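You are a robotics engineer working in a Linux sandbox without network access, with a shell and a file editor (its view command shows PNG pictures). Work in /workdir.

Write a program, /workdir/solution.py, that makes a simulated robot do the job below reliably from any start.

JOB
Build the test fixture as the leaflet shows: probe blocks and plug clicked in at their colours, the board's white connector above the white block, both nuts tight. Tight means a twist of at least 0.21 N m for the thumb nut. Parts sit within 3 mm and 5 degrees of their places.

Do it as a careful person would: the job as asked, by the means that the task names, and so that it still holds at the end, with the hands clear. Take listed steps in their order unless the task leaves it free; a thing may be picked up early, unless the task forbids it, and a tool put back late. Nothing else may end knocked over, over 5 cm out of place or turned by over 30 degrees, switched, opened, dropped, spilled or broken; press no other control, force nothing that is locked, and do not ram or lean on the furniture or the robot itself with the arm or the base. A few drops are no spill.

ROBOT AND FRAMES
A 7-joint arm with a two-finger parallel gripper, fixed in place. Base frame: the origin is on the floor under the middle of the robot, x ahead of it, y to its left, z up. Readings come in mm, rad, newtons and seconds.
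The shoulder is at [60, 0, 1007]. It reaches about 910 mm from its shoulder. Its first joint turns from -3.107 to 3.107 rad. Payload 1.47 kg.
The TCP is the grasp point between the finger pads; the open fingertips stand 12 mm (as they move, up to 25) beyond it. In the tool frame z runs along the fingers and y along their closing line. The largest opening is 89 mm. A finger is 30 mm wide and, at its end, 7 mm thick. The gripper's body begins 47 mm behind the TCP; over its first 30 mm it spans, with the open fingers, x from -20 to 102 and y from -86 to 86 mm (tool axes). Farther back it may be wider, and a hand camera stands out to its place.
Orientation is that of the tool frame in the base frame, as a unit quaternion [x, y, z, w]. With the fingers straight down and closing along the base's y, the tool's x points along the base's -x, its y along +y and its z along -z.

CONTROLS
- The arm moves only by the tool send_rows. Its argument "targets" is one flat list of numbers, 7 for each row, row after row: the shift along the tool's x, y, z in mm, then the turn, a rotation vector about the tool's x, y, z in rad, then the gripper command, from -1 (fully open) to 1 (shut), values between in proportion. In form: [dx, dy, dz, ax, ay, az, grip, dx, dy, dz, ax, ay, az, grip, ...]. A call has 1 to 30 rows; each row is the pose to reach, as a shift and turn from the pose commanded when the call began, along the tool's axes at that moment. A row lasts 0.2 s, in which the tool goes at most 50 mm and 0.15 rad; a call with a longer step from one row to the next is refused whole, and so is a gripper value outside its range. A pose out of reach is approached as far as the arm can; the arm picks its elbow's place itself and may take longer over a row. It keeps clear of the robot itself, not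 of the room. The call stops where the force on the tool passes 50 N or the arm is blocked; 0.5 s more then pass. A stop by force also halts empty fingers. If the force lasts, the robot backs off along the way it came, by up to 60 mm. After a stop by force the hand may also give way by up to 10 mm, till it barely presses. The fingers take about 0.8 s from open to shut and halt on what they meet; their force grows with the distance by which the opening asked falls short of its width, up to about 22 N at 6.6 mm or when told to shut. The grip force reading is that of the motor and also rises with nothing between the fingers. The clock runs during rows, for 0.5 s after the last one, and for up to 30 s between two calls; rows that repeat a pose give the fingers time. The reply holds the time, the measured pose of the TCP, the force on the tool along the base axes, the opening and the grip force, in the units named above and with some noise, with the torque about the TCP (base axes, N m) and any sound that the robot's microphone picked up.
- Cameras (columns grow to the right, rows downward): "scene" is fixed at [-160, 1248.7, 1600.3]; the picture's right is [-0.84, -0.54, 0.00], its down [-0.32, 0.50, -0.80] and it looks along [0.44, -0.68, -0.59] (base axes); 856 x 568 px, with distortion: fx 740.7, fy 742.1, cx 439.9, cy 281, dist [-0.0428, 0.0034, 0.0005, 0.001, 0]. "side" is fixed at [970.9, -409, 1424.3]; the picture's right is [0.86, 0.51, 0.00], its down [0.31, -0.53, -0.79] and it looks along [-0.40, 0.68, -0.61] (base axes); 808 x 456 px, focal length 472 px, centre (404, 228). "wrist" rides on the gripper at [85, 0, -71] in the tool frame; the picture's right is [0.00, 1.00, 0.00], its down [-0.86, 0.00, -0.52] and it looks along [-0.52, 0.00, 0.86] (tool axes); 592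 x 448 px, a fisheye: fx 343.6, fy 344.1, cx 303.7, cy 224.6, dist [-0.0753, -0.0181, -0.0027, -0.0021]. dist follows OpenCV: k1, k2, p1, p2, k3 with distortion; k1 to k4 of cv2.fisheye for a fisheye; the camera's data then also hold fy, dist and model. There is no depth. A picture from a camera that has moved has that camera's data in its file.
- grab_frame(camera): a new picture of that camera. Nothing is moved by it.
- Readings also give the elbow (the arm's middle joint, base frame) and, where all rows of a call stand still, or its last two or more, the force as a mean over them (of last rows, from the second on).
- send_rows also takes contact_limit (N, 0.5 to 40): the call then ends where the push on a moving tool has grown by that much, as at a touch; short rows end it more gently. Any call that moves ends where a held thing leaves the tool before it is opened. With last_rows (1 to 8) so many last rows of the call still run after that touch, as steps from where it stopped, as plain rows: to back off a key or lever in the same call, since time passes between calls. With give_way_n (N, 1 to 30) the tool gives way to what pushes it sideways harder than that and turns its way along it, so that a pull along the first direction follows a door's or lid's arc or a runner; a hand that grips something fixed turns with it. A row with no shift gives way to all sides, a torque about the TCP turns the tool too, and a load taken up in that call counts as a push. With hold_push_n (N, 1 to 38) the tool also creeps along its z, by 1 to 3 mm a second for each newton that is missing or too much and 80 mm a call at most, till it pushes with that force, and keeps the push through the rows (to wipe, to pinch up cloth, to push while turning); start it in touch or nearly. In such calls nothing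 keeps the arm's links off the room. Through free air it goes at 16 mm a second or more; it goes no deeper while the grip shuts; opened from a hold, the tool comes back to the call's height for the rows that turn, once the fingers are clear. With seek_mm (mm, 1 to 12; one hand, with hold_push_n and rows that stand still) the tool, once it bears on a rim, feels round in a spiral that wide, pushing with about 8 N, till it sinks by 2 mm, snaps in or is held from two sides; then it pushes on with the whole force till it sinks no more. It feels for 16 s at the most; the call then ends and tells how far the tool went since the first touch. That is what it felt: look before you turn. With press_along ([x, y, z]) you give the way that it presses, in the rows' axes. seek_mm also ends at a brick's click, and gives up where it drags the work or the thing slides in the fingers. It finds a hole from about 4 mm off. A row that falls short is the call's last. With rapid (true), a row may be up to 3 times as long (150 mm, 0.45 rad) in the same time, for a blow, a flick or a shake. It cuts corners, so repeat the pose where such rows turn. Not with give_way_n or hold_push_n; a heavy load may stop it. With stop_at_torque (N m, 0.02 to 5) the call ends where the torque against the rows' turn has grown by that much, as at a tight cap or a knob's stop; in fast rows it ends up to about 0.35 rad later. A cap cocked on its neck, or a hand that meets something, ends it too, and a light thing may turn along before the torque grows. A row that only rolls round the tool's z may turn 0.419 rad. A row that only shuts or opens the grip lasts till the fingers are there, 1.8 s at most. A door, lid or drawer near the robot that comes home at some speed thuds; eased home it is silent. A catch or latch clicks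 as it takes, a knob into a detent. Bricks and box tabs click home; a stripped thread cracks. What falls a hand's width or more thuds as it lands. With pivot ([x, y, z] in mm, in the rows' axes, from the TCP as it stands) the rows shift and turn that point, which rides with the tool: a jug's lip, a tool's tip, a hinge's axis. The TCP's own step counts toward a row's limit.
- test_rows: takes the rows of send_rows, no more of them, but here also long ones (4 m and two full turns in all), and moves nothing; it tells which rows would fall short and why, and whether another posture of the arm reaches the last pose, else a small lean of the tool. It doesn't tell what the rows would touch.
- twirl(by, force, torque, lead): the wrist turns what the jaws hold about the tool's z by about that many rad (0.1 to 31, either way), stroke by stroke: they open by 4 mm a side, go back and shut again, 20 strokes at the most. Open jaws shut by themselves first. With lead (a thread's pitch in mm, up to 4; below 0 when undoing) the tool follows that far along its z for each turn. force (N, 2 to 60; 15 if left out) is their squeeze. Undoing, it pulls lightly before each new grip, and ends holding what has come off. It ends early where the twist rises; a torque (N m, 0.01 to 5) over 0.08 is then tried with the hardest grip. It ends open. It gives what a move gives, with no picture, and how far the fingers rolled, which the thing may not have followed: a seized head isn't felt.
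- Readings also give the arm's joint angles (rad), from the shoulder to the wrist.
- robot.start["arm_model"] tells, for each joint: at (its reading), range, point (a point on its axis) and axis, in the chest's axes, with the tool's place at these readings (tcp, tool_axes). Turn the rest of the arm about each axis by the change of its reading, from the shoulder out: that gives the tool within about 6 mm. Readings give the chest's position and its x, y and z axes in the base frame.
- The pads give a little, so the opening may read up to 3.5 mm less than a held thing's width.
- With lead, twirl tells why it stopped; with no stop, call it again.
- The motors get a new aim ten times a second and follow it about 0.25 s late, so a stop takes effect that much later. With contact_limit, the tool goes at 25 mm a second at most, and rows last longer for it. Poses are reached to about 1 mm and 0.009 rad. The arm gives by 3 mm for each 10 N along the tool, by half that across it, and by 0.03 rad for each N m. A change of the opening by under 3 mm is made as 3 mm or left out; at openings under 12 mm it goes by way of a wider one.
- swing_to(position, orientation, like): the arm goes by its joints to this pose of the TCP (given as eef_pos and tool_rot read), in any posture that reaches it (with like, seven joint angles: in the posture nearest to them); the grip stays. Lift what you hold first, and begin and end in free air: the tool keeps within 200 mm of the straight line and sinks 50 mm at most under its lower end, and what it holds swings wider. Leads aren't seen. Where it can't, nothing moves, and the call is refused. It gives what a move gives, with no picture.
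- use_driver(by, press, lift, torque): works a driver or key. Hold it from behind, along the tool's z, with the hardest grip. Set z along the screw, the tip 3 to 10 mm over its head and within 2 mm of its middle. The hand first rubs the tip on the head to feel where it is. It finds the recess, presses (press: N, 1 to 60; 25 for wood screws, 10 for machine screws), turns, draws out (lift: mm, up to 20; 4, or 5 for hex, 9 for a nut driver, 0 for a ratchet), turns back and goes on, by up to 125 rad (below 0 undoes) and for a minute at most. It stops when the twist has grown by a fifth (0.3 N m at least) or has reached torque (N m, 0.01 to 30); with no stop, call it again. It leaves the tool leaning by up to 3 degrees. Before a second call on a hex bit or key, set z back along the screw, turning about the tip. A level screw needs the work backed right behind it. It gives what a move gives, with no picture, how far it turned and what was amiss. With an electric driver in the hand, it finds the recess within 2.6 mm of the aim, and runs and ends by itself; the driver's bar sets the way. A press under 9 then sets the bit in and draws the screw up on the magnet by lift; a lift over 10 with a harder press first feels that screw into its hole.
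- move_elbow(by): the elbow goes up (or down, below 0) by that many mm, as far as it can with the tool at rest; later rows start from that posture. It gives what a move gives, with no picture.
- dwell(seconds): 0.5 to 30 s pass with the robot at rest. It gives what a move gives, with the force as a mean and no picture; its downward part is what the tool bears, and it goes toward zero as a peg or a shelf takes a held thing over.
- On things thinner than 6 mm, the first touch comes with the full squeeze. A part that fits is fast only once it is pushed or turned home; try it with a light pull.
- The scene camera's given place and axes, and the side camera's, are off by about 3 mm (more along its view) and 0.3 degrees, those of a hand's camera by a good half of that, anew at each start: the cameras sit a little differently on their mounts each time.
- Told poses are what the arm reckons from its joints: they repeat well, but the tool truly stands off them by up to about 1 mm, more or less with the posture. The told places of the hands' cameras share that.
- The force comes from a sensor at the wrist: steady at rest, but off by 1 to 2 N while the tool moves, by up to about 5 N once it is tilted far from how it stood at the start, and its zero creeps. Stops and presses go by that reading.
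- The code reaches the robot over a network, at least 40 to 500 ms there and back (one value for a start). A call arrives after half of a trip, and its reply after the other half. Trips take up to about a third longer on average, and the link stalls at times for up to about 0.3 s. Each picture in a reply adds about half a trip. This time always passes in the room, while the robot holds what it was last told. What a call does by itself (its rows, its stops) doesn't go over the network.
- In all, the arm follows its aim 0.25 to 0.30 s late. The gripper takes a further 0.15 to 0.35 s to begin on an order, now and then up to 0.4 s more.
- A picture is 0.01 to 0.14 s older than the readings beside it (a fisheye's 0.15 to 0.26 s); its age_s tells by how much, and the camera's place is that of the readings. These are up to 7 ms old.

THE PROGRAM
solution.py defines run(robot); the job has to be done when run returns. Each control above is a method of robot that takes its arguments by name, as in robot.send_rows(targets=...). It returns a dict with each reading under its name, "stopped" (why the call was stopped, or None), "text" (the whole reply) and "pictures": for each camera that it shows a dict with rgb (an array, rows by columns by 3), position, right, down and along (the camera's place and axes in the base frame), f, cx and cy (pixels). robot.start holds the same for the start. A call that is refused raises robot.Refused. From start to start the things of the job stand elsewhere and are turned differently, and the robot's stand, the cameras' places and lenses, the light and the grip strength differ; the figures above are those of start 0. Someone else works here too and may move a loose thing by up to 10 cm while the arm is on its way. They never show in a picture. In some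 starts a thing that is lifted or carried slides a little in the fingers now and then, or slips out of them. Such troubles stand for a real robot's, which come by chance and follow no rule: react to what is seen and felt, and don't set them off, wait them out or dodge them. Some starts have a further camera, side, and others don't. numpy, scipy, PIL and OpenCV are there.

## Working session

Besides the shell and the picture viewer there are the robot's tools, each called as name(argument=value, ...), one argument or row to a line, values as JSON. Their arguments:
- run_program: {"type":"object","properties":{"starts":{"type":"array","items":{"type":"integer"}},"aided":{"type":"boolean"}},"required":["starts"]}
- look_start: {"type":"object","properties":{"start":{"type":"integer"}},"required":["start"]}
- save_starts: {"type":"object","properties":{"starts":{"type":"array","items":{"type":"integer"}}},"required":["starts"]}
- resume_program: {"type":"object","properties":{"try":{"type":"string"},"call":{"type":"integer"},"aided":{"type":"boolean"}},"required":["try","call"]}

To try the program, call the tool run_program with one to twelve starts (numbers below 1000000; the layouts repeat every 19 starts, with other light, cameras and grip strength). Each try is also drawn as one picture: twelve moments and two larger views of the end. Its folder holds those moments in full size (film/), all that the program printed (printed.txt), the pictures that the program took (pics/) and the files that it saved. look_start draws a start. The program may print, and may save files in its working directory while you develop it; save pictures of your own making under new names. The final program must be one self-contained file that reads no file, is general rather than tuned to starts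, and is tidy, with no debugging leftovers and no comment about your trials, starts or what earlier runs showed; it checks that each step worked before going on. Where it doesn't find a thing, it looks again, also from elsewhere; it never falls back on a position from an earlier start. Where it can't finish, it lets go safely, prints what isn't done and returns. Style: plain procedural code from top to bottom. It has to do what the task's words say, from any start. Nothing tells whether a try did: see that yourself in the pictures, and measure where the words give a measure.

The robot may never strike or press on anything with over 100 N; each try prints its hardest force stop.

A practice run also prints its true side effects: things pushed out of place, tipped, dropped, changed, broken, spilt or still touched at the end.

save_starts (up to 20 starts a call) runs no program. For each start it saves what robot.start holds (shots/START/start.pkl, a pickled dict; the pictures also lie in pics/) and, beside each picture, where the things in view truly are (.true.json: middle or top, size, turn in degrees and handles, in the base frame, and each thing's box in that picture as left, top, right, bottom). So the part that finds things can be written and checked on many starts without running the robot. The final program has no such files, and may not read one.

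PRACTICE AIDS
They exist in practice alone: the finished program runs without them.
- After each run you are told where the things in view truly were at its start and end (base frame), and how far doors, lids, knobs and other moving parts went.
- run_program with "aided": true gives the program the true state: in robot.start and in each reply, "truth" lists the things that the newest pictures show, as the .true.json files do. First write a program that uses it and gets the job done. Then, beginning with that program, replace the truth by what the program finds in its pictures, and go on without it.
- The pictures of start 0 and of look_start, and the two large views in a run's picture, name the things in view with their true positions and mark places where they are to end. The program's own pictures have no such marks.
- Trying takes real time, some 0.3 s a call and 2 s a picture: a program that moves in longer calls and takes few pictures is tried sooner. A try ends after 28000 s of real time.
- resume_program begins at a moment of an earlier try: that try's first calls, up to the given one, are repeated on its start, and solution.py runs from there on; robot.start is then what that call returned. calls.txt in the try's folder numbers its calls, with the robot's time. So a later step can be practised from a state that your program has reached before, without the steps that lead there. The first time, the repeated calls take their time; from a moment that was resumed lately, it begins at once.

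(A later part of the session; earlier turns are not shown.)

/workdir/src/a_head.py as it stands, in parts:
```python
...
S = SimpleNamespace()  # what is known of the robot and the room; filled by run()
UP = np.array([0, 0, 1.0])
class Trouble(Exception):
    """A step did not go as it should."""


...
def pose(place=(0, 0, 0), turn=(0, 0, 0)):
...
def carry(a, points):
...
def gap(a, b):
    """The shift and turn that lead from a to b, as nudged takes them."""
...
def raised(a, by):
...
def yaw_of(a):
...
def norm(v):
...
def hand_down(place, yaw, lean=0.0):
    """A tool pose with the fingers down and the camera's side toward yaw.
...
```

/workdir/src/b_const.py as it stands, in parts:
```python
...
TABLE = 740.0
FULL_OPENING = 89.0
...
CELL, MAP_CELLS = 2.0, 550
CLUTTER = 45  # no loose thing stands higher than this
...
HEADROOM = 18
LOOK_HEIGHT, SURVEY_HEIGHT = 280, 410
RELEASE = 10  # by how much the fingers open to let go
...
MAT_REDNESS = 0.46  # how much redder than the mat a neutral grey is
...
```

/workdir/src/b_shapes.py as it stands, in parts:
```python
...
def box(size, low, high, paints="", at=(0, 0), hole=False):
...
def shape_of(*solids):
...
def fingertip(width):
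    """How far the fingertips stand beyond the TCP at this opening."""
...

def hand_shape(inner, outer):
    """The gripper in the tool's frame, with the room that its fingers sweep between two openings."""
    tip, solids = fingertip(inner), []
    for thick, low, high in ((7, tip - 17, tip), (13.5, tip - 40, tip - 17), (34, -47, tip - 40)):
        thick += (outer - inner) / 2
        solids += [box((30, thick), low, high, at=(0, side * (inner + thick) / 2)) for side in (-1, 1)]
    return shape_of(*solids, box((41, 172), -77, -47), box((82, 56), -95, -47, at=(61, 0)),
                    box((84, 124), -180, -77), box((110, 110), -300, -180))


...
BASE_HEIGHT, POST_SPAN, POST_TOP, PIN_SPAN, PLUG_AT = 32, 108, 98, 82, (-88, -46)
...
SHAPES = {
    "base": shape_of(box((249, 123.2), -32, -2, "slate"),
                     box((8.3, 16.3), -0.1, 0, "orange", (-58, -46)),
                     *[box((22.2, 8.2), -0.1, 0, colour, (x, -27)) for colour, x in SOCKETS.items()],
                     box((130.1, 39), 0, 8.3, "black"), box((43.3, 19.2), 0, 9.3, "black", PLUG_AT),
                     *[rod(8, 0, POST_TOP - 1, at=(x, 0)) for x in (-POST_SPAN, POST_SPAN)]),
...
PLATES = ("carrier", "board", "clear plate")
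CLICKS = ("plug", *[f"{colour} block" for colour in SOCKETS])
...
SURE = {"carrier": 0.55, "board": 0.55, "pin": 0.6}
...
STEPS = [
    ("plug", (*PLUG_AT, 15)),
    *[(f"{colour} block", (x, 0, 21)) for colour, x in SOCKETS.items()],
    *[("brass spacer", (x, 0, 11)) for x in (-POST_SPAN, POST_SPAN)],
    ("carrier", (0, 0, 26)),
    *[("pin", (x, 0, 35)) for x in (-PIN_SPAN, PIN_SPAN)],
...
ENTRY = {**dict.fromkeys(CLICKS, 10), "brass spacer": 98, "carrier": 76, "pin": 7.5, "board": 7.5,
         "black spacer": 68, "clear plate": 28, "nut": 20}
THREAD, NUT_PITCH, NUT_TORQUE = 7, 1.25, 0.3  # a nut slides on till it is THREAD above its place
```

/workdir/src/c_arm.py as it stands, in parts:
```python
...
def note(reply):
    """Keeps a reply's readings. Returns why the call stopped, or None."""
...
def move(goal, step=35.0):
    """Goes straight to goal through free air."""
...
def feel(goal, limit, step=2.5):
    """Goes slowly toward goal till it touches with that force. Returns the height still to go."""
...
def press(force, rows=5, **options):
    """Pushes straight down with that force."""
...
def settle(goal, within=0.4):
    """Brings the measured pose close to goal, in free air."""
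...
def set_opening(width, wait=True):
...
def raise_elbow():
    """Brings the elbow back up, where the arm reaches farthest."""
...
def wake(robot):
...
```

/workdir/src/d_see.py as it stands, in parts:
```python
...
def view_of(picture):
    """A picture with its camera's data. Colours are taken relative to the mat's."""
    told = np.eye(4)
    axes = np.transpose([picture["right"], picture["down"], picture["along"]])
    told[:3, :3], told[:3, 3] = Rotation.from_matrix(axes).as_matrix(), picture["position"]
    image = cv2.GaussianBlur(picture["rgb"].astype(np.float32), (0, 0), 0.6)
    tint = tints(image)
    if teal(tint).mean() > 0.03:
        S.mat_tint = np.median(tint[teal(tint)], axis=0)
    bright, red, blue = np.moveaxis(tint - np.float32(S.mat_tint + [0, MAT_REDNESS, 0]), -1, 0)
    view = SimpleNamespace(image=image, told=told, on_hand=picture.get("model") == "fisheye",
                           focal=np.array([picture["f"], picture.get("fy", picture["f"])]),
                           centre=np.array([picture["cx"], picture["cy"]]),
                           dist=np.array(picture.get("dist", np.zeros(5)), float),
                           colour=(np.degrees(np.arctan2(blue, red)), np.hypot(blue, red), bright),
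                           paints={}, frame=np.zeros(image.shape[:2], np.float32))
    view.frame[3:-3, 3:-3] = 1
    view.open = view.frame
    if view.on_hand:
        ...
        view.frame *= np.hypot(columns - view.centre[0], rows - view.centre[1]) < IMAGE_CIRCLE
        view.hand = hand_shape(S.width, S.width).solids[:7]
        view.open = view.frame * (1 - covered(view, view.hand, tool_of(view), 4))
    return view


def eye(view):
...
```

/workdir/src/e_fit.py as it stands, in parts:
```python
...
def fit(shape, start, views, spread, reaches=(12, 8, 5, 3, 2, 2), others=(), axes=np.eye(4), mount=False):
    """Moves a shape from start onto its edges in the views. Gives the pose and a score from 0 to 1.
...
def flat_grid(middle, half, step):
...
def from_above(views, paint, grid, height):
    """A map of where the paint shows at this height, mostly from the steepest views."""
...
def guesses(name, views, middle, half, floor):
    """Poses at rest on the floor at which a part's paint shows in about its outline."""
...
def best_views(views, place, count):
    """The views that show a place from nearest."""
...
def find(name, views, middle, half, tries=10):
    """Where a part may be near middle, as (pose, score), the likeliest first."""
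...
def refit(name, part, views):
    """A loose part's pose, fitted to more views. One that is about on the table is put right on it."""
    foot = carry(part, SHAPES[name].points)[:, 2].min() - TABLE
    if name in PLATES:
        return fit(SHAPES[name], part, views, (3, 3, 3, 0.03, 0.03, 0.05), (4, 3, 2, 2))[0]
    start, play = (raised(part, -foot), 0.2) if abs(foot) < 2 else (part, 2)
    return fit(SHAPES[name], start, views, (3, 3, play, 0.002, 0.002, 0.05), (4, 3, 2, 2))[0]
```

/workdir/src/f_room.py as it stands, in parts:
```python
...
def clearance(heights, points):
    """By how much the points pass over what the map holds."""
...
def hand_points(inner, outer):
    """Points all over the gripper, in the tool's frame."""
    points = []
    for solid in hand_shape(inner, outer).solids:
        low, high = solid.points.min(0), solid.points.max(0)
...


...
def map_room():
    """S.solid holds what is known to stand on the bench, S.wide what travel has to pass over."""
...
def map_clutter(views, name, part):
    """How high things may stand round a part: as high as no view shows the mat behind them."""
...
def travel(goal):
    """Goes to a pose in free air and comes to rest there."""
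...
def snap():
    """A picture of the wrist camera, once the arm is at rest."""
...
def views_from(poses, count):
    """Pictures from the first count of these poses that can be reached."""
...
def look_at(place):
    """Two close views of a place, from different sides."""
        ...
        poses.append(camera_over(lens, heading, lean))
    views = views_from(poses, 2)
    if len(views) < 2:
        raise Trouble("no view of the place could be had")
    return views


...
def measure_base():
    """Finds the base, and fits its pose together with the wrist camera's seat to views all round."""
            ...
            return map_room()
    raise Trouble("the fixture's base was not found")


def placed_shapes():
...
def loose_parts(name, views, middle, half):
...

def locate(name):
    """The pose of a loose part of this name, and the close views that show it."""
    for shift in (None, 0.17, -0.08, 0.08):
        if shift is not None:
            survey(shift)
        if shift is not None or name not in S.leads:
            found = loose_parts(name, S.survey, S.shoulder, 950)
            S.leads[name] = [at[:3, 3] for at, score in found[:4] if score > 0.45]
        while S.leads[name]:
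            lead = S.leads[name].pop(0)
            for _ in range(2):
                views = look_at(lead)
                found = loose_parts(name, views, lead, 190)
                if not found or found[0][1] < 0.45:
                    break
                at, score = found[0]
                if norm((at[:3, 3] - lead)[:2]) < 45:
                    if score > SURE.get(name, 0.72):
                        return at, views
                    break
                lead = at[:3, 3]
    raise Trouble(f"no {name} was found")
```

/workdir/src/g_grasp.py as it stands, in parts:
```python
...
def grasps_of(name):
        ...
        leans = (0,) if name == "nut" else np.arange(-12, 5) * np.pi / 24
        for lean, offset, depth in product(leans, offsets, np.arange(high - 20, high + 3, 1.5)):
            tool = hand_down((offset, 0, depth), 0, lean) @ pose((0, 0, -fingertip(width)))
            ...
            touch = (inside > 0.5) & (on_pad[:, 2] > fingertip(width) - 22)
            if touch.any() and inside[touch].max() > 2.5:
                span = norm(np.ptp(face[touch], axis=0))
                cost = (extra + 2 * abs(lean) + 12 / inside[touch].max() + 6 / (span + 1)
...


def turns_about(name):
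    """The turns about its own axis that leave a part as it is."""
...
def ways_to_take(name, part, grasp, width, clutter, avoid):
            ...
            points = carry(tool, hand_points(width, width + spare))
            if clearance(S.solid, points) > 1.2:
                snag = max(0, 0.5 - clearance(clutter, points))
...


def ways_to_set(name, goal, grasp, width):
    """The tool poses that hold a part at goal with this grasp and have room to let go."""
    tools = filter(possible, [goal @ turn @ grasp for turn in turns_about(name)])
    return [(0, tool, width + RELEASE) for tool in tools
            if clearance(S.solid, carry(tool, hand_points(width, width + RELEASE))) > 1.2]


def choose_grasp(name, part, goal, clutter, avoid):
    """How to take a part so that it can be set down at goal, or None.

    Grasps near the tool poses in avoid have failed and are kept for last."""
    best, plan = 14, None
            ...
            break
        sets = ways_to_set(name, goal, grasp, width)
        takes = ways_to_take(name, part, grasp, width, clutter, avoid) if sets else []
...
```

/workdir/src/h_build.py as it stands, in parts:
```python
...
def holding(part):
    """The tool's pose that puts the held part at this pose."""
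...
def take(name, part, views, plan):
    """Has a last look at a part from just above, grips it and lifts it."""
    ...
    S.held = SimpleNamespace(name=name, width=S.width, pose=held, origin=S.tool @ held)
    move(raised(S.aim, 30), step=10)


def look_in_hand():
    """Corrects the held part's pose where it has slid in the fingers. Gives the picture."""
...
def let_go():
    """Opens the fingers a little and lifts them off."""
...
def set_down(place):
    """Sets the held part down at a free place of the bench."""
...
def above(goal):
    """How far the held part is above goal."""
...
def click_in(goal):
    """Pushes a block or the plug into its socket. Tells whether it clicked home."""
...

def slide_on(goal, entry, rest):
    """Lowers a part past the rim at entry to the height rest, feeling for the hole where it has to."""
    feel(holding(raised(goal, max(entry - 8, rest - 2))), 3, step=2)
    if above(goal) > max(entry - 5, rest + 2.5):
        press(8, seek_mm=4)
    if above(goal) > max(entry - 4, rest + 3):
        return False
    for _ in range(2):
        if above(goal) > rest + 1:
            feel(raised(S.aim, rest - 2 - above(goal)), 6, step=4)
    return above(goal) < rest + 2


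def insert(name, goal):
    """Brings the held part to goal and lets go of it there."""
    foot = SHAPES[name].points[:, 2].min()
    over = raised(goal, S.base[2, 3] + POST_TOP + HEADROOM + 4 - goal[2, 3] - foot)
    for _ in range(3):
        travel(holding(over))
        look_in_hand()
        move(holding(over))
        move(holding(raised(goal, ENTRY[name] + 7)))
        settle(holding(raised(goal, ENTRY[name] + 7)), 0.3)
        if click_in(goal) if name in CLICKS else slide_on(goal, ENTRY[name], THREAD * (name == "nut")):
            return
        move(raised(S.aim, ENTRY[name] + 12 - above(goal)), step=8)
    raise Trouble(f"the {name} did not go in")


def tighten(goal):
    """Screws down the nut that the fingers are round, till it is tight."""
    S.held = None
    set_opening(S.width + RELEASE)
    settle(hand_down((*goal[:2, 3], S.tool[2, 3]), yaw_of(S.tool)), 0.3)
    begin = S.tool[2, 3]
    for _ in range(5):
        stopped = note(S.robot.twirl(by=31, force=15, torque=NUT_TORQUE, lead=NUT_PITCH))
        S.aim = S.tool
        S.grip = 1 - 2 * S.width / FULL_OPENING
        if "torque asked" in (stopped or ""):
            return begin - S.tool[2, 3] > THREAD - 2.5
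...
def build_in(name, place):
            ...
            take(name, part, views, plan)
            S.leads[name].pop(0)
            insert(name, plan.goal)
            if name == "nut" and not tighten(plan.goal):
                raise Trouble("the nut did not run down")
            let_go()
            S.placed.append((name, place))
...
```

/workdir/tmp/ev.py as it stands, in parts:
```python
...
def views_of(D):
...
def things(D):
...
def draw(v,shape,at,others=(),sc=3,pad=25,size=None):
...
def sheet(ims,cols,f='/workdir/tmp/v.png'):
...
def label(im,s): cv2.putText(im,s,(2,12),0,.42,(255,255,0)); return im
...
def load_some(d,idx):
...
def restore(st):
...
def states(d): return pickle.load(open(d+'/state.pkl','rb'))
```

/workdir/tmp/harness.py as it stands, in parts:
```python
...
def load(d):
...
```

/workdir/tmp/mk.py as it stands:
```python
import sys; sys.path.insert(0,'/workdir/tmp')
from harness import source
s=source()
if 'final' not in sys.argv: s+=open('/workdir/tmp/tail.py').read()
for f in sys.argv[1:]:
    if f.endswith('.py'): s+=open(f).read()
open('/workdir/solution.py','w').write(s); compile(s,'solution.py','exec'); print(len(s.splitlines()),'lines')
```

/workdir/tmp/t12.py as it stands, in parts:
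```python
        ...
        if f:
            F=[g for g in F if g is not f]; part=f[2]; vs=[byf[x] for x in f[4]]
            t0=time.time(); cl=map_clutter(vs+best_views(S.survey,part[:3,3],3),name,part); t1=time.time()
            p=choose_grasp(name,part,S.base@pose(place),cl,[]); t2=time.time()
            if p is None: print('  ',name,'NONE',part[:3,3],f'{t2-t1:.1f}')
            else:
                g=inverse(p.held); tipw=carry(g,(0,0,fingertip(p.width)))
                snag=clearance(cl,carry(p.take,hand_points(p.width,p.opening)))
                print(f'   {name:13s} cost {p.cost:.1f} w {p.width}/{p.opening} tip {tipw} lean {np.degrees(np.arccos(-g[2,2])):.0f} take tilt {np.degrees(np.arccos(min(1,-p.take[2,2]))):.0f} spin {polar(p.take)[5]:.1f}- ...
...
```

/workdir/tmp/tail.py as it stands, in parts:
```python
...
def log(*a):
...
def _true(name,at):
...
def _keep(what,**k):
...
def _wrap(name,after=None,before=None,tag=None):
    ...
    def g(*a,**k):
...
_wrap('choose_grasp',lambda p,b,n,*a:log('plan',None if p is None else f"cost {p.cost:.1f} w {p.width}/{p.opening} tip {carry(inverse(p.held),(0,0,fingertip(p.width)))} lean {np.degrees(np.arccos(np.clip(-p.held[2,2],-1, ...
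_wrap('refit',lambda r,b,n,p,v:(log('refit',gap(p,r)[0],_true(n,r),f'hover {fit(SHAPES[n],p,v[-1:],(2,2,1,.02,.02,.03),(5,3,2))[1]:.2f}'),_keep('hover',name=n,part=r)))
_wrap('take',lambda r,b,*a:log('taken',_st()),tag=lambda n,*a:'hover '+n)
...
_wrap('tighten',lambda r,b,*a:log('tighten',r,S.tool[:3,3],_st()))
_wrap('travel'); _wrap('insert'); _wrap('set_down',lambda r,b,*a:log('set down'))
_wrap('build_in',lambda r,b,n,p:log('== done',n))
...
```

```bash
cd /workdir; cat > tmp/t16.py <<'E'
exec(open('/workdir/tmp/ev.py').read())
r='runs/015_start6'; restore(states(r)[0]); ims=[]
for n in('pin','nut'):
    D=load_some(r,lambda k,m:m['tag']=='look '+n and m['call']<830)[:8]; T=things(D)
    for i in range(0,len(D),2):
        V=[d['v'] for d in D[i:i+2]]; mid=(eye(V[0])[:3,3]+eye(V[1])[:3,3])/2
        print(n,D[i]['call'],mid,[(a[:3,3],round(s,2)) for a,s in find(n,V,mid,190)[:3]], [g[:2,3] for g in guesses(n,V,mid,190,TABLE)[:5]])
        ims+=[label(cv2.resize(d['c']['rgb'],None,fx=.7,fy=.7),n) for d in D[i:i+2]]
sheet(ims,4)
E
python tmp/t16.py
```

```text
pin 345 [ 430.85    4.79 1020.59] [(array([422.73,  75.83, 753.09]), np.float64(0.99)), (array([275.52,   3.29, 753.  ]), np.float64(0.97)), (array([ 484.17, -156.98,  753.08]), np.float64(0.58))] [array([422.85,  76.79]), array([276.85,   2.79]), array([422.85,  76.79]), array([ 482.85, -161.21]), array([472.85,  72.79])]
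pin 352 [ 422.99   75.53 1020.48] [(array([422.76,  75.95, 752.09]), np.float64(0.97)), (array([274.77,   2.92, 752.02]), np.float64(0.97)), (array([562.15,  -2.5 , 746.88]), np.float64(0.51))] [array([274.99,   3.53]), array([422.99,  75.53]), array([422.99,  75.53]), array([250.99, -38.47]), array([246.99, 119.53])]
pin 358 [ 423.03   74.91 1020.18] [(array([274.65,   2.79, 751.81]), np.float64(0.97)), (array([422.6 ,  75.92, 751.58]), np.float64(0.91)), (array([245.94, 118.54, 746.49]), np.float64(0.61))] [array([275.03,   2.91]), array([423.03,  74.91]), array([423.03,  74.91]), array([251.03, -39.09]), array([255.03, -29.09])]
pin 364 [ 430.73    4.2  1020.49] [(array([422.44,  75.91, 752.31]), np.float64(0.98)), (array([274.68,   3.21, 751.95]), np.float64(0.96)), (array([481.77, 115.29, 753.3 ]), np.float64(0.61))] [array([422.73,  76.2 ]), array([274.73,   2.2 ]), array([422.73,  76.2 ]), array([ 482.73, -161.8 ]), array([ 480.73, -153.8 ])]
nut 756 [ 342.86 -286.68 1019.63] [(array([ 321.04, -445.63,  746.83]), np.float64(0.97)), (array([ 345.82, -288.8 ,  747.01]), np.float64(0.94)), (array([ 512.45, -133.8 ,  750.47]), np.float64(0.21))] [array([ 320.86, -442.68]), array([ 346.86, -288.68]), array([ 172.86, -212.68]), array([ 236.86, -284.68]), array([ 244.86, -136.68])]
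nut 764 [ 318.49 -443.14 1020.05] [(array([ 345.92, -288.17,  746.35]), np.float64(0.99)), (array([ 321.18, -445.06,  746.87]), np.float64(0.89)), (array([ 180.51, -391.03,  748.19]), np.float64(0.31))] [array([ 346.49, -291.14]), array([ 320.49, -445.14]), array([ 222.49, -297.14]), array([ 174.49, -327.14]), array([ 240.49, -339.14])]
nut 770 [ 318.42 -443.29 1020.16] [(array([ 345.75, -288.05,  745.95]), np.float64(0.99)), (array([ 321.05, -445.32,  746.96]), np.float64(0.91)), (array([ 180.48, -391.19,  748.46]), np.float64(0.33))] [array([ 346.42, -291.29]), array([ 320.42, -445.29]), array([ 222.42, -297.29]), array([ 174.42, -327.29]), array([ 240.42, -339.29])]
nut 776 [ 342.45 -285.74 1019.87] [(array([ 321.  , -445.2 ,  747.58]), np.float64(0.97)), (array([ 345.71, -288.81,  747.56]), np.float64(0.92)), (array([ 236.4 , -189.71,  746.53]), np.float64(0.23))] [array([ 320.45, -443.74]), array([ 346.45, -289.74]), array([ 172.45, -211.74]), array([ 244.45, -137.74]), array([ 240.45, -191.74])]
```

View /workdir/tmp/v.png

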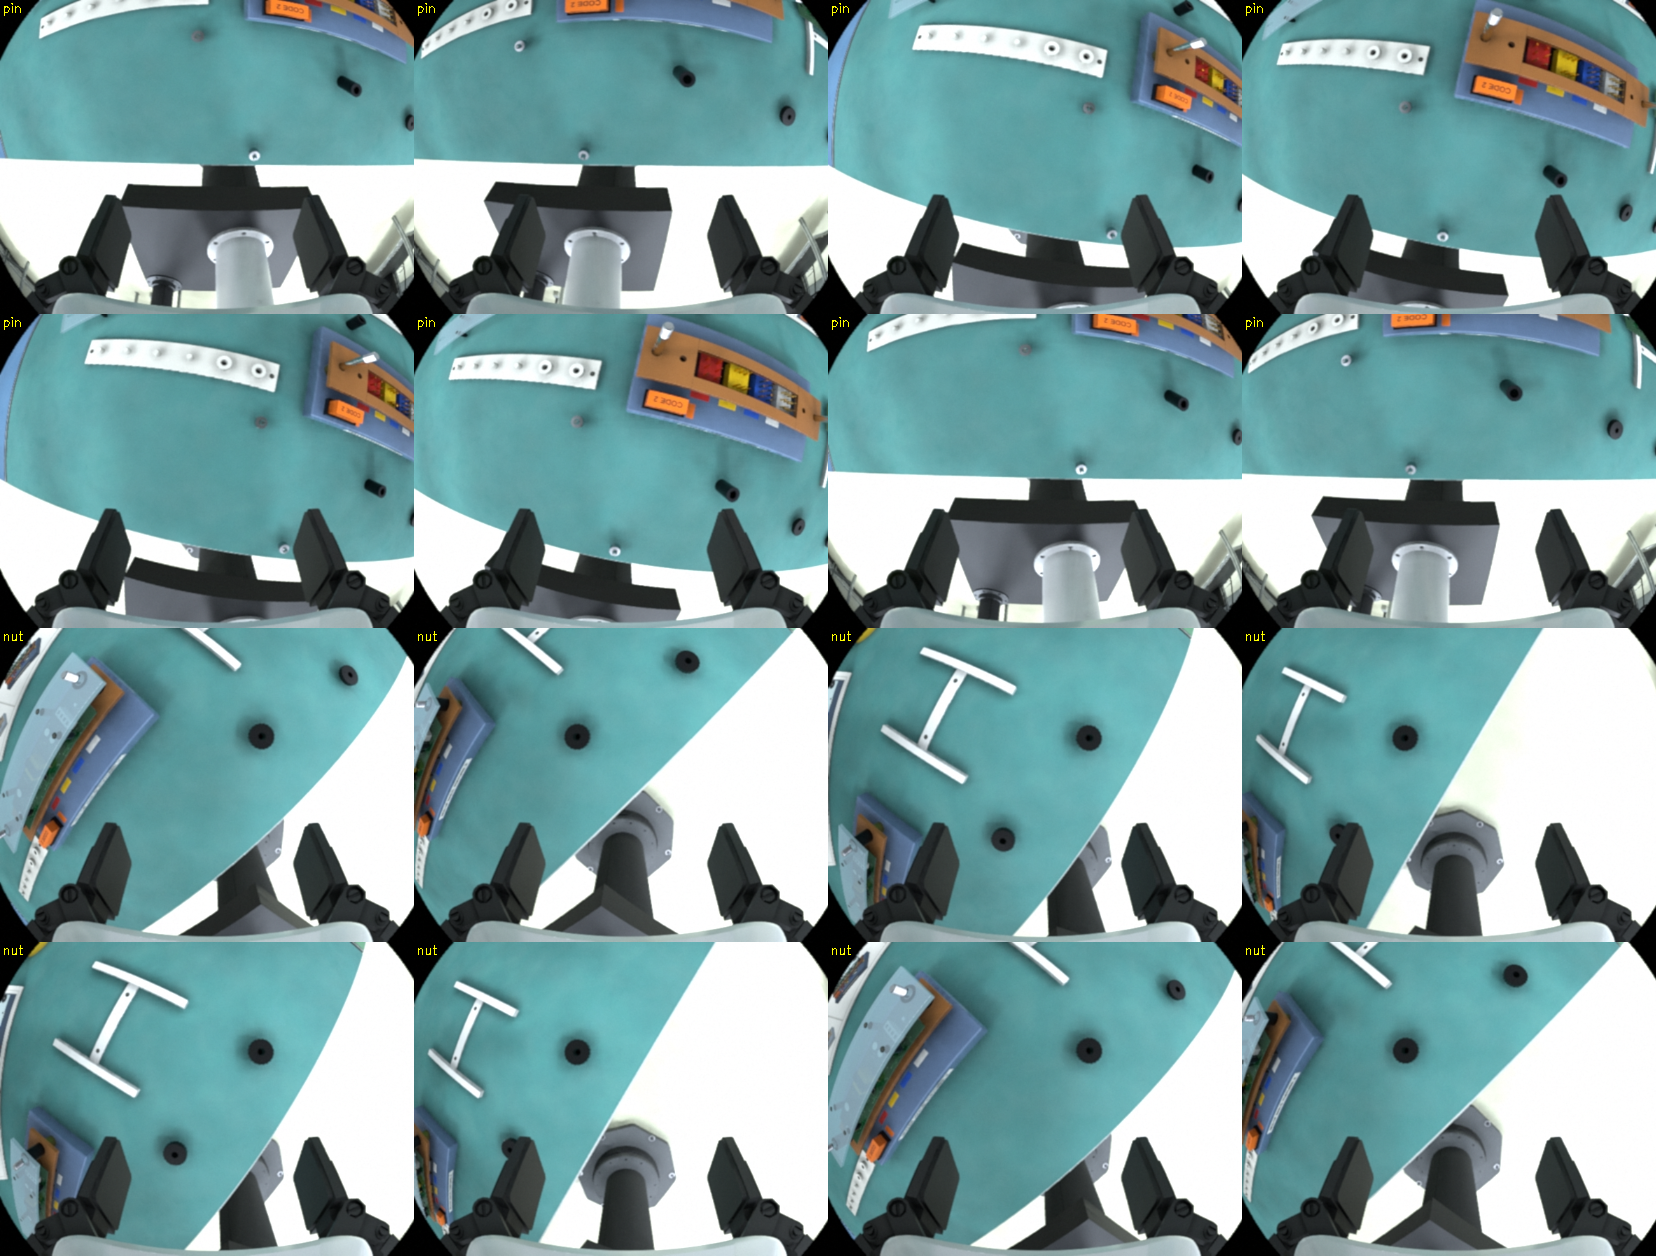

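```bash
cd /workdir; python - <<'E'
def sub(f,a,b):
    s=open(f).read(); assert a in s,(f,a); open(f,'w').write(s.replace(a,b))
f='src/f_room.py'; s=open(f).read(); s=s[:s.index('def locate(name):')]+'''def locate(name):
    """The pose of a loose part of this name, and the close views that show it."""
    for shift in (None, 0.17, -0.08):
        if shift is not None:
            survey(shift)
        if shift is not None or name not in S.leads:
            found = loose_parts(name, S.survey, S.shoulder, 950)
            S.leads[name] = [at[:3, 3] for at, score in found[:4] if score > 0.45]
        while S.leads[name]:
            lead = S.leads[name].pop(0)
            for _ in range(2):
                views = look_at(lead)
                found = loose_parts(name, views, lead, 190) if len(views) == 2 else []
                for at, score in found:
                    if score > SURE.get(name, 0.72) and norm((at[:3, 3] - lead)[:2]) < 45:
                        return at, views
                aside = [at[:3, 3] for at, score in found if score > 0.55 and norm((at[:3, 3] - lead)[:2]) >= 45]
                if not aside:
                    break
                lead = aside[0]
    raise Stuck(f"no {name} was found")


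def free_spot():
    """The place of the mat, within easy reach, that has most room round it."""
    survey(0)
    grid = flat_grid(S.shoulder, MAP_CELLS * CELL, CELL)
    bare = (from_above(S.survey, "mat", grid, TABLE) > 0.4) & (S.wide <= TABLE + CLUTTER)
    room = cv2.distanceTransform(cv2.medianBlur(np.uint8(bare), 3), cv2.DIST_L2, 5) * CELL
    merit = np.minimum(room, 170) - np.maximum(np.abs(norm(grid - S.shoulder[:2]) - 560) - 60, 0)
    return np.r_[grid[np.unravel_index(merit.argmax(), merit.shape)], TABLE]


def base_has_moved(view):
    """Whether a picture shows the base at another place than where it was measured."""
    others = placed_shapes() + ([(SHAPES[S.held.name], S.tool @ S.held.pose)] if S.held else [])
    _, unmoved = fit(SHAPES["base"], S.base, [view], (0.5, 0.5, 0.03, 2e-4, 2e-4, 0.003), (3, 2), others)
    return unmoved < 0.6 and any(score > max(unmoved + 0.2, 0.45) and norm(gap(at, S.base)[0][:2]) > 4
                                 for at, score in find("base", [view], S.base[:3, 3], 150, tries=3))
'''
s=s.replace('''    views = views_from(poses, 2)
    if len(views) < 2:
        raise Trouble("no view of the place could be had")
    return views
''','''    return views_from(poses, 2)
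''').replace('''raise Trouble("the fixture's base was not found")''','''raise Stuck("the fixture's base was not found")''')
open(f,'w').write(s)
sub('src/a_head.py','''    """A step did not go as it should."""
''','''    """A step did not go as it should, and may be tried again."""


class Stuck(Exception):
    """The job can't be carried on."""
''')
f='src/g_grasp.py'
sub(f,'''def ways_to_set(name, goal, grasp, width):
    """The tool poses that hold a part at goal with this grasp and have room to let go."""
    tools = filter(possible, [goal @ turn @ grasp for turn in turns_about(name)])
    return [(0, tool, width + RELEASE) for tool in tools
            if clearance(S.solid, carry(tool, hand_points(width, width + RELEASE))) > 1.2]


def choose_grasp(name, part, goal, clutter, avoid):
    """How to take a part so that it can be set down at goal, or None.

    Grasps near the tool poses in avoid have failed and are kept for last."""''','''def ways_to_set(goals, grasp, width, heights):
    """The tool poses that hold a part at one of the goals with this grasp and have room to let go."""
    return [(0, tool, width + RELEASE) for tool in filter(possible, [goal @ grasp for goal in goals])
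            if clearance(heights, carry(tool, hand_points(width, width + RELEASE))) > 1.2]


def choose_grasp(name, part, clutter, goals, heights, avoid):
    """How to take a part from among clutter and set it down at one of the goals among heights, or None.

    Grasps near the tool poses in avoid have failed and are kept for last."""''')
sub(f,'sets = ways_to_set(name, goal, grasp, width)','sets = ways_to_set(goals, grasp, width, heights)')
sub(f,'''            if touch.any() and inside[touch].max() > 2.5:
''','''            on_board = name == "board" and half < 50 and depth - 15 * abs(np.sin(lean)) < low - 2
            if touch.any() and inside[touch].max() > 2.5 and not on_board:
''')
sub(f,'np.arange(high - 20, high + 3, 1.5)','np.arange(high - 20, high + 6, 1.5)')
f='src/h_build.py'; s=open(f).read(); s=s[:s.index('def slide_on')]+'''def slide_on(goal, entry, rest):
    """Lowers a part past the rim at entry to the height rest, feeling for the hole where it catches."""
    feel(holding(raised(goal, max(entry - 8, rest - 2))), 3, step=2)
    caught = above(goal) > entry - 5
    for _ in range(4):
        if above(goal) < rest + 1.5:
            break
        if caught:
            height = above(goal)
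            press(8, seek_mm=4)
            if above(goal) > height - 1.5:
                break
        else:
            feel(raised(S.aim, rest - 2 - above(goal)), 6, step=4)
        caught = not caught and above(goal) > rest + 2.5
    return above(goal) < rest + 2.5


def insert(name, goal):
    """Brings the held part to goal."""
    foot = SHAPES[name].points[:, 2].min()
    over = raised(goal, S.base[2, 3] + POST_TOP + HEADROOM + 4 - goal[2, 3] - foot)
    for _ in range(3):
        travel(holding(over))
        if base_has_moved(look_in_hand()):
            set_down(S.held.origin)
            measure_base()
            raise Trouble("the base has been moved")
        if norm(gap(S.aim, holding(over))[0]) > 1:
            move(holding(over))
        move(holding(raised(goal, ENTRY[name] + 7)))
        settle(holding(raised(goal, ENTRY[name] + 7)), 0.3)
        home = click_in(goal) if name in CLICKS else slide_on(goal, ENTRY[name], THREAD * (name == "nut"))
        if home and norm(gap(S.tool, holding(goal))[0][:2]) < 6:
            return
        move(raised(S.aim, ENTRY[name] + 12 - above(goal)), step=8)
    raise Trouble(f"the {name} did not go in")


def tighten(goal):
    """Screws down the nut that the fingers hold on its post. Tells whether it ran down and got tight."""
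    S.held = None
    set_opening(S.width + RELEASE)
    settle(hand_down((*goal[:2, 3], S.tool[2, 3]), yaw_of(S.tool)), 0.3)
    begin = S.tool[2, 3]
    for _ in range(5):
        stopped = note(S.robot.twirl(by=31, force=15, torque=NUT_TORQUE, lead=NUT_PITCH))
        S.aim = S.tool
        set_opening(S.width, wait=False)
        if "torque asked" in (stopped or ""):
            return begin - S.tool[2, 3] > THREAD - 2.5
    return False


def seen_in_place(name, goal):
    """Looks at a part that has been let go of."""
    set_opening(FULL_OPENING)
    others = [(SHAPES["base"], S.base), *placed_shapes()]
    return fit(SHAPES[name], goal, [snap()], (1, 1, 1, 0.02, 0.02, 0.02), (5, 3, 2, 2), others)


# ---------------------------------------------------------------- the job

def move_to_free_spot(name, part, views, clutter, avoid):
    """Stands a part that can't be fitted from where it lies upright at a better place."""
    spot = pose(free_spot() - SHAPES[name].points[:, 2].min() * UP)
    goals = [spot @ pose(turn=yaw * UP) for yaw in np.arange(24) * np.pi / 12]
    heights = np.maximum(S.solid, map_clutter(best_views(S.survey, spot[:3, 3], 6), name, spot))
    plan = choose_grasp(name, part, clutter, goals, heights, avoid)
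    if plan is None:
        raise Trouble(f"no way to grip the {name} was found")
    avoid.append(plan.take)
    take(name, part, views, plan)
    set_down(plan.goal)


def fetch(name, goal, avoid):
    """Finds a part and takes it so that it can go to goal. Gives goal, turned as suits the grasp."""
    for _ in range(3):
        part, views = locate(name)
        S.leads[name].insert(0, part[:3, 3])
        clutter = map_clutter(views + best_views(S.survey, part[:3, 3], 3), name, part)
        plan = choose_grasp(name, part, clutter, [goal @ turn for turn in turns_about(name)], S.solid, avoid)
        if plan:
            avoid.append(plan.take)
            take(name, part, views, plan)
            return plan.goal
        move_to_free_spot(name, part, views, clutter, avoid)
    raise Trouble(f"the {name} could not be taken")


def build_in(name, place):
    """One step of the leaflet: takes a part and fits it, trying again where that fails."""
    avoid = []
    for _ in range(6):
        try:
            if S.held:
                set_down(S.held.origin)
            goal = fetch(name, S.base @ place, avoid)
            insert(name, goal)
            if name == "nut" and not tighten(goal):
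                raise Stuck("a nut did not run down to a tight seat")
            let_go()
            seen_in_place(name, goal)
            S.placed.append((name, place))
            return map_room()
        except Trouble as trouble:
            print(f"{trouble}; trying again")
    raise Stuck(f"the {name} could not be fitted")


def withdraw():
    """Puts down what the hand still holds and lifts the open hand clear of everything."""
    try:
        if S.held:
            set_down(S.held.origin)
        move(raised(S.aim, max(0, TABLE + LOOK_HEIGHT - S.aim[2, 3])))
        set_opening(FULL_OPENING)
    except (Trouble, S.robot.Refused) as trouble:
        print(f"The hand could not be withdrawn: {trouble}.")


def run(robot):
    wake(robot)
    S.mount_error, S.mat_tint = np.eye(4), np.array([4.6, -MAT_REDNESS, -0.05])
    S.base, S.leaflet, S.placed, S.leads = None, None, [], {}
    map_room()
    try:
        raise_elbow()
        measure_base()
        for name, place in STEPS:
            build_in(name, pose(place))
        print("The fixture is built and both nuts are tight.")
    except (Trouble, Stuck, robot.Refused) as trouble:
        print(f"Stopped: {trouble}. Not done:", ", ".join(name for name, _ in STEPS[len(S.placed):]))
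    withdraw()
'''
s=s.replace('''    move(raised(S.aim, 30), step=10)


def look_in_hand''','''    S.leads[name].pop(0)
    move(raised(S.aim, 30), step=10)


def look_in_hand''')
open(f,'w').write(s)
f='tmp/tail.py'
sub(f,"_wrap('travel');","""_wrap('seen_in_place',lambda r,b,n,g:(log('seen',f'{r[1]:.2f}',*gap(g,r[0]),_true(n,g)),_keep('seen',name=n,goal=g)),tag=lambda n,g:'done '+n)
_wrap('base_has_moved',lambda r,b,v:r and log('BASE MOVED')); _wrap('free_spot',lambda r,b:log('free spot',r)); _wrap('look_at',lambda r,b,p:log('look',p[:2].round(),len(r)))
_wrap('travel');""")
sub('tmp/t12.py','choose_grasp(name,part,S.base@pose(place),cl,[])','choose_grasp(name,part,cl,[S.base@pose(place)@t for t in turns_about(name)],S.solid,[])')
sub('tmp/t12.py',"            if p is None: print(","""            if p is None:
                survey=lambda s:0; spot=pose(free_spot()-SHAPES[name].points[:,2].min()*UP); print('   stage',spot[:3,3])
                p=choose_grasp(name,part,cl,[spot@pose(turn=y*UP) for y in np.arange(24)*np.pi/12],np.maximum(S.solid,map_clutter(best_views(S.survey,spot[:3,3],6),name,spot)),[]); t2=time.time()
            if p is None: print(""")
E
python tmp/t12.py | cut -c1-170 | awk '/runs|NONE|stage|board|clear|carrier/ || $0 ~ /cost [3-9]/ || $0 ~ /clr -/'
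```

```text
runs/009_start19 leaflet (array([751.26, 417.99]), -45) 2.4s []
   carrier       cost 1.4 w 56/72 tip [-10.    0.  -11.5] lean 0 take tilt 0 spin -0.9->-0.7 clr 3.6 r 698 t 0.1+0.6
   board         cost 2.4 w 22/38 tip [ 0.  0. -3.] lean 15 take tilt 14 spin 0.6->0.9 clr 16.2 r 761 t 0.1+1.2
   clear plate   cost 2.1 w 56/72 tip [0. 0. 3.] lean 23 take tilt 23 spin -0.3->-0.7 clr 14.2 r 794 t 0.1+0.7
runs/009_start20 leaflet (array([730.73, 302.6 ]), -44) 2.3s []
   carrier       cost 3.1 w 56/72 tip [-10.   0.  -1.] lean 0 take tilt 1 spin -0.4->0.3 clr 1.9 r 630 t 0.1+0.2
   board         cost 2.1 w 22/38 tip [ 0.   0.  -4.5] lean 8 take tilt 8 spin 0.7->-1.3 clr 16.8 r 740 t 0.1+0.1
   clear plate   cost 1.2 w 56/72 tip [0.  0.  1.5] lean 0 take tilt 1 spin 1.1->0.3 clr 18.5 r 706 t 0.1+0.0
runs/009_start21 leaflet (array([667.88, 475.56]), -46) 2.4s []
   carrier       cost 1.4 w 56/72 tip [-10.    0.  -11.5] lean 0 take tilt 0 spin -1.0->0.6 clr 2.6 r 616 t 0.1+0.0
   board         cost 3.2 w 22/38 tip [-0.  0.  0.] lean 30 take tilt 21 spin 1.8->2.2 clr 11.6 r 733 t 0.1+0.3
   clear plate   cost 1.2 w 56/72 tip [0.  0.  1.5] lean 0 take tilt 0 spin 1.2->0.6 clr 18.6 r 687 t 0.1+0.0
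runs/009_start23 leaflet (array([697.71, 354.89]), -51) 2.3s []
   carrier       cost 2.1 w 56/64 tip [-10.    0.  -11.5] lean 8 take tilt 7 spin -0.7->0.7 clr 2.8 r 754 t 0.1+0.1
   stage [273.9 495.8 752. ]
   board         cost 5.6 w 22/38 tip [-0. -0.  6.] lean 60 take tilt 45 spin -0.8->-0.1 clr 13.3 r 832 t 0.1+11.2
   clear plate   cost 1.2 w 56/72 tip [0.  0.  1.5] lean 0 take tilt 0 spin 1.5->0.7 clr 18.7 r 569 t 0.1+0.0
runs/009_start28 leaflet (array([699.8 , 452.78]), -46) 2.4s []
   carrier       cost 1.9 w 56/64 tip [-10.    0.  -11.5] lean 0 take tilt 0 spin -1.0->-1.4 clr 4.0 r 686 t 0.1+0.1
   board         cost 2.8 w 22/38 tip [ 0.   0.  -1.5] lean 23 take tilt 25 spin 0.0->0.2 clr 10.6 r 806 t 0.1+0.2
   clear plate   cost 1.8 w 56/72 tip [-0.  0.  3.] lean 15 take tilt 15 spin 0.7->-1.4 clr 16.2 r 763 t 0.1+0.1
runs/009_start30 leaflet (array([636.59, 485.54]), -44) 2.5s []
   carrier       cost 4.6 w 56/64 tip [-10.    0.    0.5] lean 0 take tilt 17 spin -1.0->0.2 clr 1.4 r 623 t 0.1+0.5
   board         cost 2.5 w 22/38 tip [ 0.  0. -3.] lean 15 take tilt 14 spin 0.6->1.8 clr 17.6 r 748 t 0.1+0.3
   clear plate   cost 1.2 w 56/72 tip [0.  0.  1.5] lean 0 take tilt 0 spin -1.5->0.2 clr 19.1 r 642 t 0.1+0.0
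runs/011_start22 leaflet (array([ 690.17, -260.75]), -92) 2.7s []
   carrier       cost 1.4 w 56/72 tip [-10.    0.  -11.5] lean 0 take tilt 0 spin -0.7->-0.9 clr 4.2 r 656 t 0.1+0.0
   board         cost 2.5 w 22/38 tip [ 0.  0. -3.] lean 15 take tilt 15 spin -2.6->0.7 clr 9.9 r 764 t 0.1+0.2
   clear plate   cost 1.2 w 56/72 tip [0.  0.  1.5] lean 0 take tilt 0 spin 1.3->-0.9 clr 18.5 r 555 t 0.1+0.0
runs/011_start24 leaflet (array([672.57, -64.15]), -89) 2.8s []
   brass spacer  cost 7.9 w 18/34 tip [0.  0.  1.5] lean 60 take tilt 30 spin 2.9->-1.6 clr -1.7 r 493 t 0.1+3.3
   carrier       cost 1.8 w 56/64 tip [-10.    0.  -11.5] lean 0 take tilt 0 spin -0.8->-1.4 clr 4.0 r 552 t 0.1+0.1
   board         cost 1.7 w 22/38 tip [ 0.   0.  -4.5] lean 0 take tilt 1 spin 0.7->0.2 clr 18.2 r 619 t 0.1+0.0
   clear plate   cost 2.4 w 56/72 tip [-10.  -0.   3.] lean 23 take tilt 22 spin -0.4->-1.4 clr 14.1 r 693 t 0.1+0.2
runs/011_start26 leaflet (array([379.47, 702.55]), 0) 2.4s []
   carrier       cost 1.4 w 56/72 tip [-10.    0.  -11.5] lean 0 take tilt 1 spin -0.8->-1.1 clr 3.4 r 703 t 0.1+0.0
   board         cost 3.5 w 22/38 tip [0.  0.  1.5] lean 38 take tilt 21 spin 1.0->0.5 clr 11.9 r 768 t 0.1+0.2
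   clear plate   cost 1.4 w 56/72 tip [ 0.  -0.   1.5] lean 8 take tilt 7 spin -0.1->-1.1 clr 17.0 r 742 t 0.1+0.0
runs/011_start27 leaflet (array([ 691.44, -136.13]), -88) 2.8s []
   stage [541.9 351.8 744. ]
   carrier NONE [ 406.88 -440.67  751.16] 10.2
   board         cost 1.8 w 22/38 tip [ 0.   0.  -4.5] lean 0 take tilt 1 spin 0.7->-2.2 clr 18.9 r 653 t 0.1+0.1
   black spacer  cost 6.6 w 18/34 tip [0.  0.  7.5] lean 68 take tilt 22 spin -0.7->2.1 clr 1.5 r 451 t 0.1+4.3
   clear plate   cost 1.2 w 56/72 tip [0.  0.  1.5] lean 0 take tilt 1 spin 0.9->-0.7 clr 18.7 r 560 t 0.1+0.0
runs/011_start29 leaflet (array([ 690.01, -112.26]), -87) 2.4s []
   yellow block  cost 3.0 w 34/50 tip [-4.   0.  -6.5] lean 8 take tilt 8 spin -0.9->-0.1 clr 8.6 r 286 t 0.1+0.2
   carrier       cost 1.4 w 56/72 tip [-10.    0.  -11.5] lean 0 take tilt 0 spin -0.6->-0.1 clr 3.7 r 631 t 0.1+0.0
   board         cost 1.8 w 22/38 tip [ 0.   0.  -4.5] lean 0 take tilt 1 spin 0.8->-1.7 clr 18.4 r 687 t 0.1+0.1
   clear plate   cost 1.2 w 56/72 tip [0.  0.  1.5] lean 0 take tilt 0 spin 1.2->-0.1 clr 18.3 r 548 t 0.1+0.0
```

```bash
cd /workdir; cat > tmp/t13.py <<'E'
exec(open('/workdir/tmp/ev.py').read())
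CAL=pickle.load(open('tmp/cal.pkl','rb')); FITS=pickle.load(open('tmp/fits.pkl','rb')); ims=[]
for r in ('runs/011_start27','runs/009_start30'):
    D=views_of(load(r)); byf={d['file']:d['v'] for d in D}; S.mount_error,S.base=CAL[r]
    f=next(f for f in FITS if f[0]==r and f[1]=='carrier'); print(r,f[2][:3,3],np.degrees(yaw_of(f[2])),'z of axes',f[2][2,:3],f[3])
    for x in f[4]: ims.append(draw(byf[x],SHAPES['carrier'],f[2],size=600,pad=50))
sheet(ims,2)
E
python tmp/t13.py
```

```text
runs/011_start27 [ 406.88 -440.67  751.16] 87.01854196965736 z of axes [-0.   -0.28  0.96] {'name': 'brown carrier plate', 'centre': [406.0, -440.0, 752.0], 'size': [244.0, 56.0, 8.0], 'yaw': -93.0, 'tilt': 16, 'foot_top_z': [740.0, 763.0]}
runs/009_start30 [681.72  41.38 752.15] 125.27842148781488 z of axes [ 0.   -0.29  0.96] {'name': 'brown carrier plate', 'centre': [681.0, 41.0, 752.0], 'size': [244.0, 56.0, 8.0], 'yaw': -55.0, 'tilt': 16, 'foot_top_z': [740.0, 763.0]}
```

View /workdir/tmp/v.png

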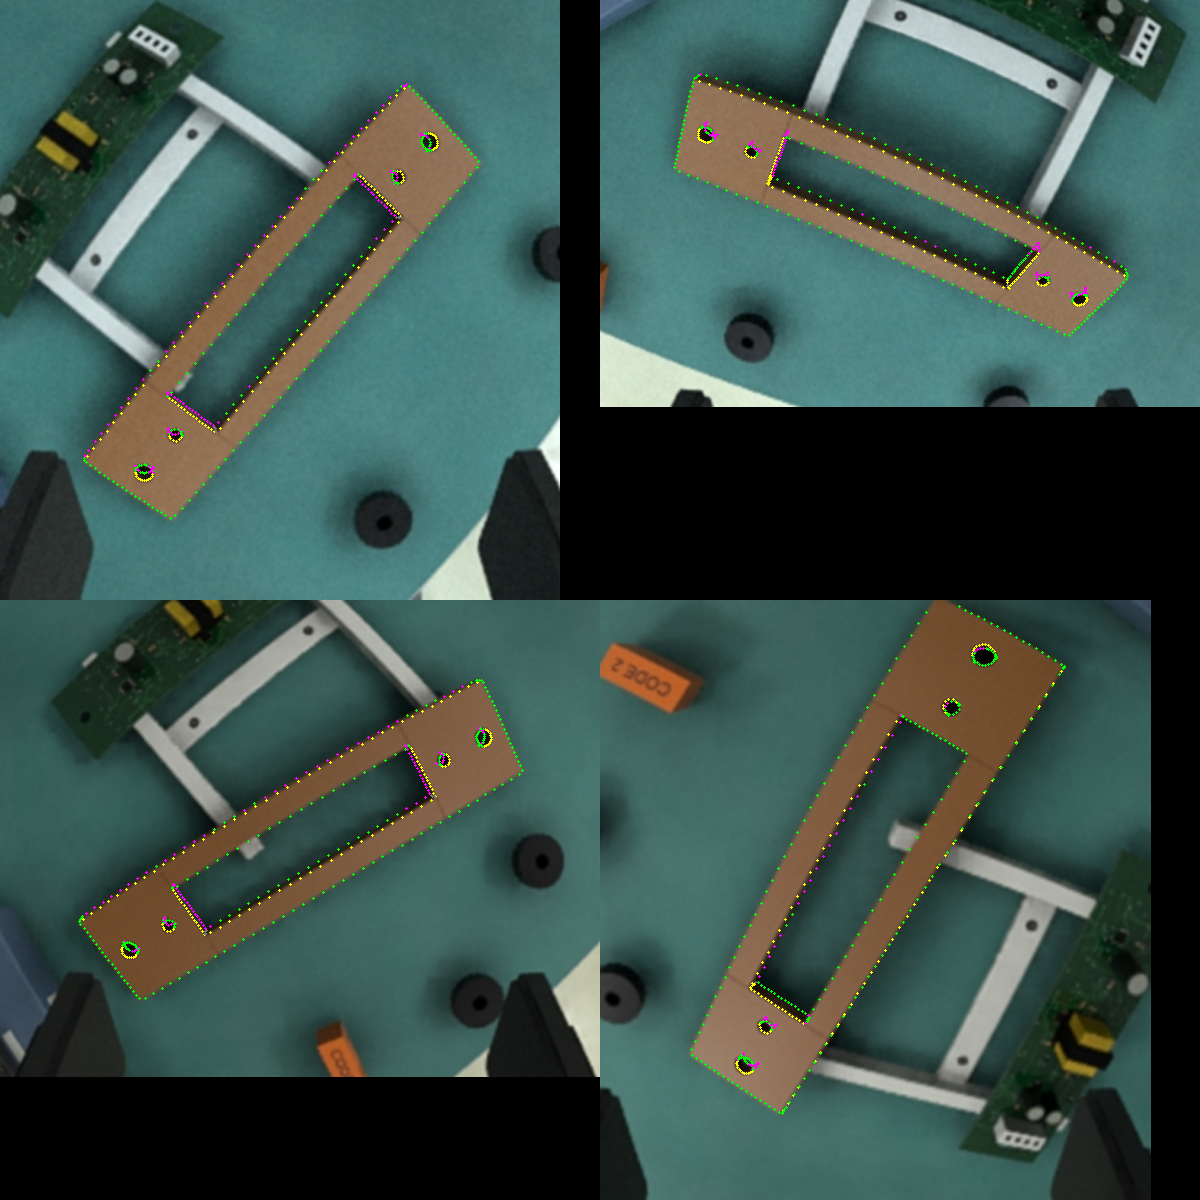

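```bash
cd /workdir; cat > tmp/sub.py <<'E'
def sub(f,a,b):
    f='/workdir/'+f; s=open(f).read(); assert a in s,(f,a); open(f,'w').write(s.replace(a,b))
E
python - <<'E'
import sys; sys.path.insert(0,'tmp')
from sub import sub
sub('src/b_shapes.py','''def hand_shape(inner, outer):
    """The gripper in the tool's frame, with the room that its fingers sweep between two openings."""
    tip, solids = fingertip(inner), []
    for thick, low, high in ((7, tip - 17, tip), (13.5, tip - 40, tip - 17), (34, -47, tip - 40)):
        thick += (outer - inner) / 2
        solids += [box((30, thick), low, high, at=(0, side * (inner + thick) / 2)) for side in (-1, 1)]
    return shape_of(*solids, box((41, 172), -77, -47), box((82, 56), -95, -47, at=(61, 0)),
                    box((84, 124), -180, -77), box((110, 110), -300, -180))
''','''def fingers(width):
    """The fingers at this opening, in the tool's frame."""
    tip = fingertip(width)
    return [box((30, thick), low, high, at=(0, side * (width + thick) / 2)) for side in (-1, 1)
            for thick, low, high in ((7, tip - 17, tip), (13.5, tip - 40, tip - 17), (34, -47, tip - 40))]


PALM = [box((41, 172), -77, -47)]
HAND_BODY = [box((82, 56), -95, -47, at=(61, 0)), box((84, 124), -180, -77), box((110, 110), -300, -180)]
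''')
sub('src/d_see.py','hand_shape(S.width, S.width).solids[:7]','fingers(S.width) + PALM')
sub('src/f_room.py','''    """Points all over the gripper, in the tool's frame."""
    points = []
    for solid in hand_shape(inner, outer).solids:''','''    """Points all over the gripper, with its fingers at both of two openings, in the tool's frame."""
    points = []
    for solid in fingers(inner) + fingers(outer) + PALM + HAND_BODY:''')
sub('src/e_fit.py','''    if name in PLATES:
        return fit(SHAPES[name], part, views, (3, 3, 3, 0.03, 0.03, 0.05), (4, 3, 2, 2))[0]
    start, play = (raised(part, -foot), 0.2) if abs(foot) < 2 else (part, 2)
    return fit(SHAPES[name], start, views, (3, 3, play, 0.002, 0.002, 0.05), (4, 3, 2, 2))[0]
''','''    start, play = (raised(part, -foot), 0.2) if foot < 2 else (part, 2)
    tilt = 0.02 if name in PLATES else 0.002
    return fit(SHAPES[name], start, views, (3, 3, play, tilt, tilt, 0.05), (4, 3, 2, 2))[0]
''')
sub('src/f_room.py','return at, views','return refit(name, at, views), views')
sub('src/g_grasp.py','if clearance(S.solid, points) > 1.2:','if clearance(S.solid, points) > 0.9:')
sub('tmp/t12.py','part=f[2]; vs=[byf[x] for x in f[4]]','vs=[byf[x] for x in f[4]]; part=refit(name,f[2],vs)')
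sub('tmp/tail.py',"lambda r,b,n,p,v:(log('refit'","lambda r,b,n,p,v:len(v)>2 and (log('refit'")
E
python tmp/t12.py 27 30 20 24| cut -c1-170 | awk '/runs|NONE|stage|carrier/ || $0 ~ /cost [3-9]/ || $0 ~ /clr -/'; python tmp/mk.py
```

```text
runs/009_start20 leaflet (array([730.73, 302.6 ]), -44) 2.5s []
   carrier       cost 2.5 w 56/72 tip [-10.    0.   -2.5] lean 0 take tilt 1 spin -0.4->0.3 clr 1.1 r 630 t 0.1+0.7
runs/009_start30 leaflet (array([636.59, 485.54]), -44) 2.3s []
   carrier       cost 3.2 w 56/72 tip [-10.   0.  -1.] lean 0 take tilt 16 spin -1.0->0.2 clr 1.1 r 623 t 0.1+0.3
runs/011_start24 leaflet (array([672.57, -64.15]), -89) 2.4s []
   brass spacer  cost 7.9 w 18/34 tip [0.  0.  1.5] lean 60 take tilt 30 spin 2.9->-1.6 clr -1.8 r 493 t 0.1+4.1
   carrier       cost 1.8 w 56/72 tip [-10.   0.  -7.] lean 0 take tilt 0 spin -0.8->-1.4 clr 0.4 r 552 t 0.1+0.1
runs/011_start27 leaflet (array([ 691.44, -136.13]), -88) 2.5s []
   carrier       cost 3.2 w 56/72 tip [-10.   0.  -1.] lean 0 take tilt 16 spin -0.7->-0.7 clr 1.0 r 561 t 0.1+0.3
   black spacer  cost 5.7 w 18/34 tip [-0.  0.  9.] lean 60 take tilt 30 spin -0.6->0.0 clr 1.0 r 451 t 0.1+4.9
1338 lines
```

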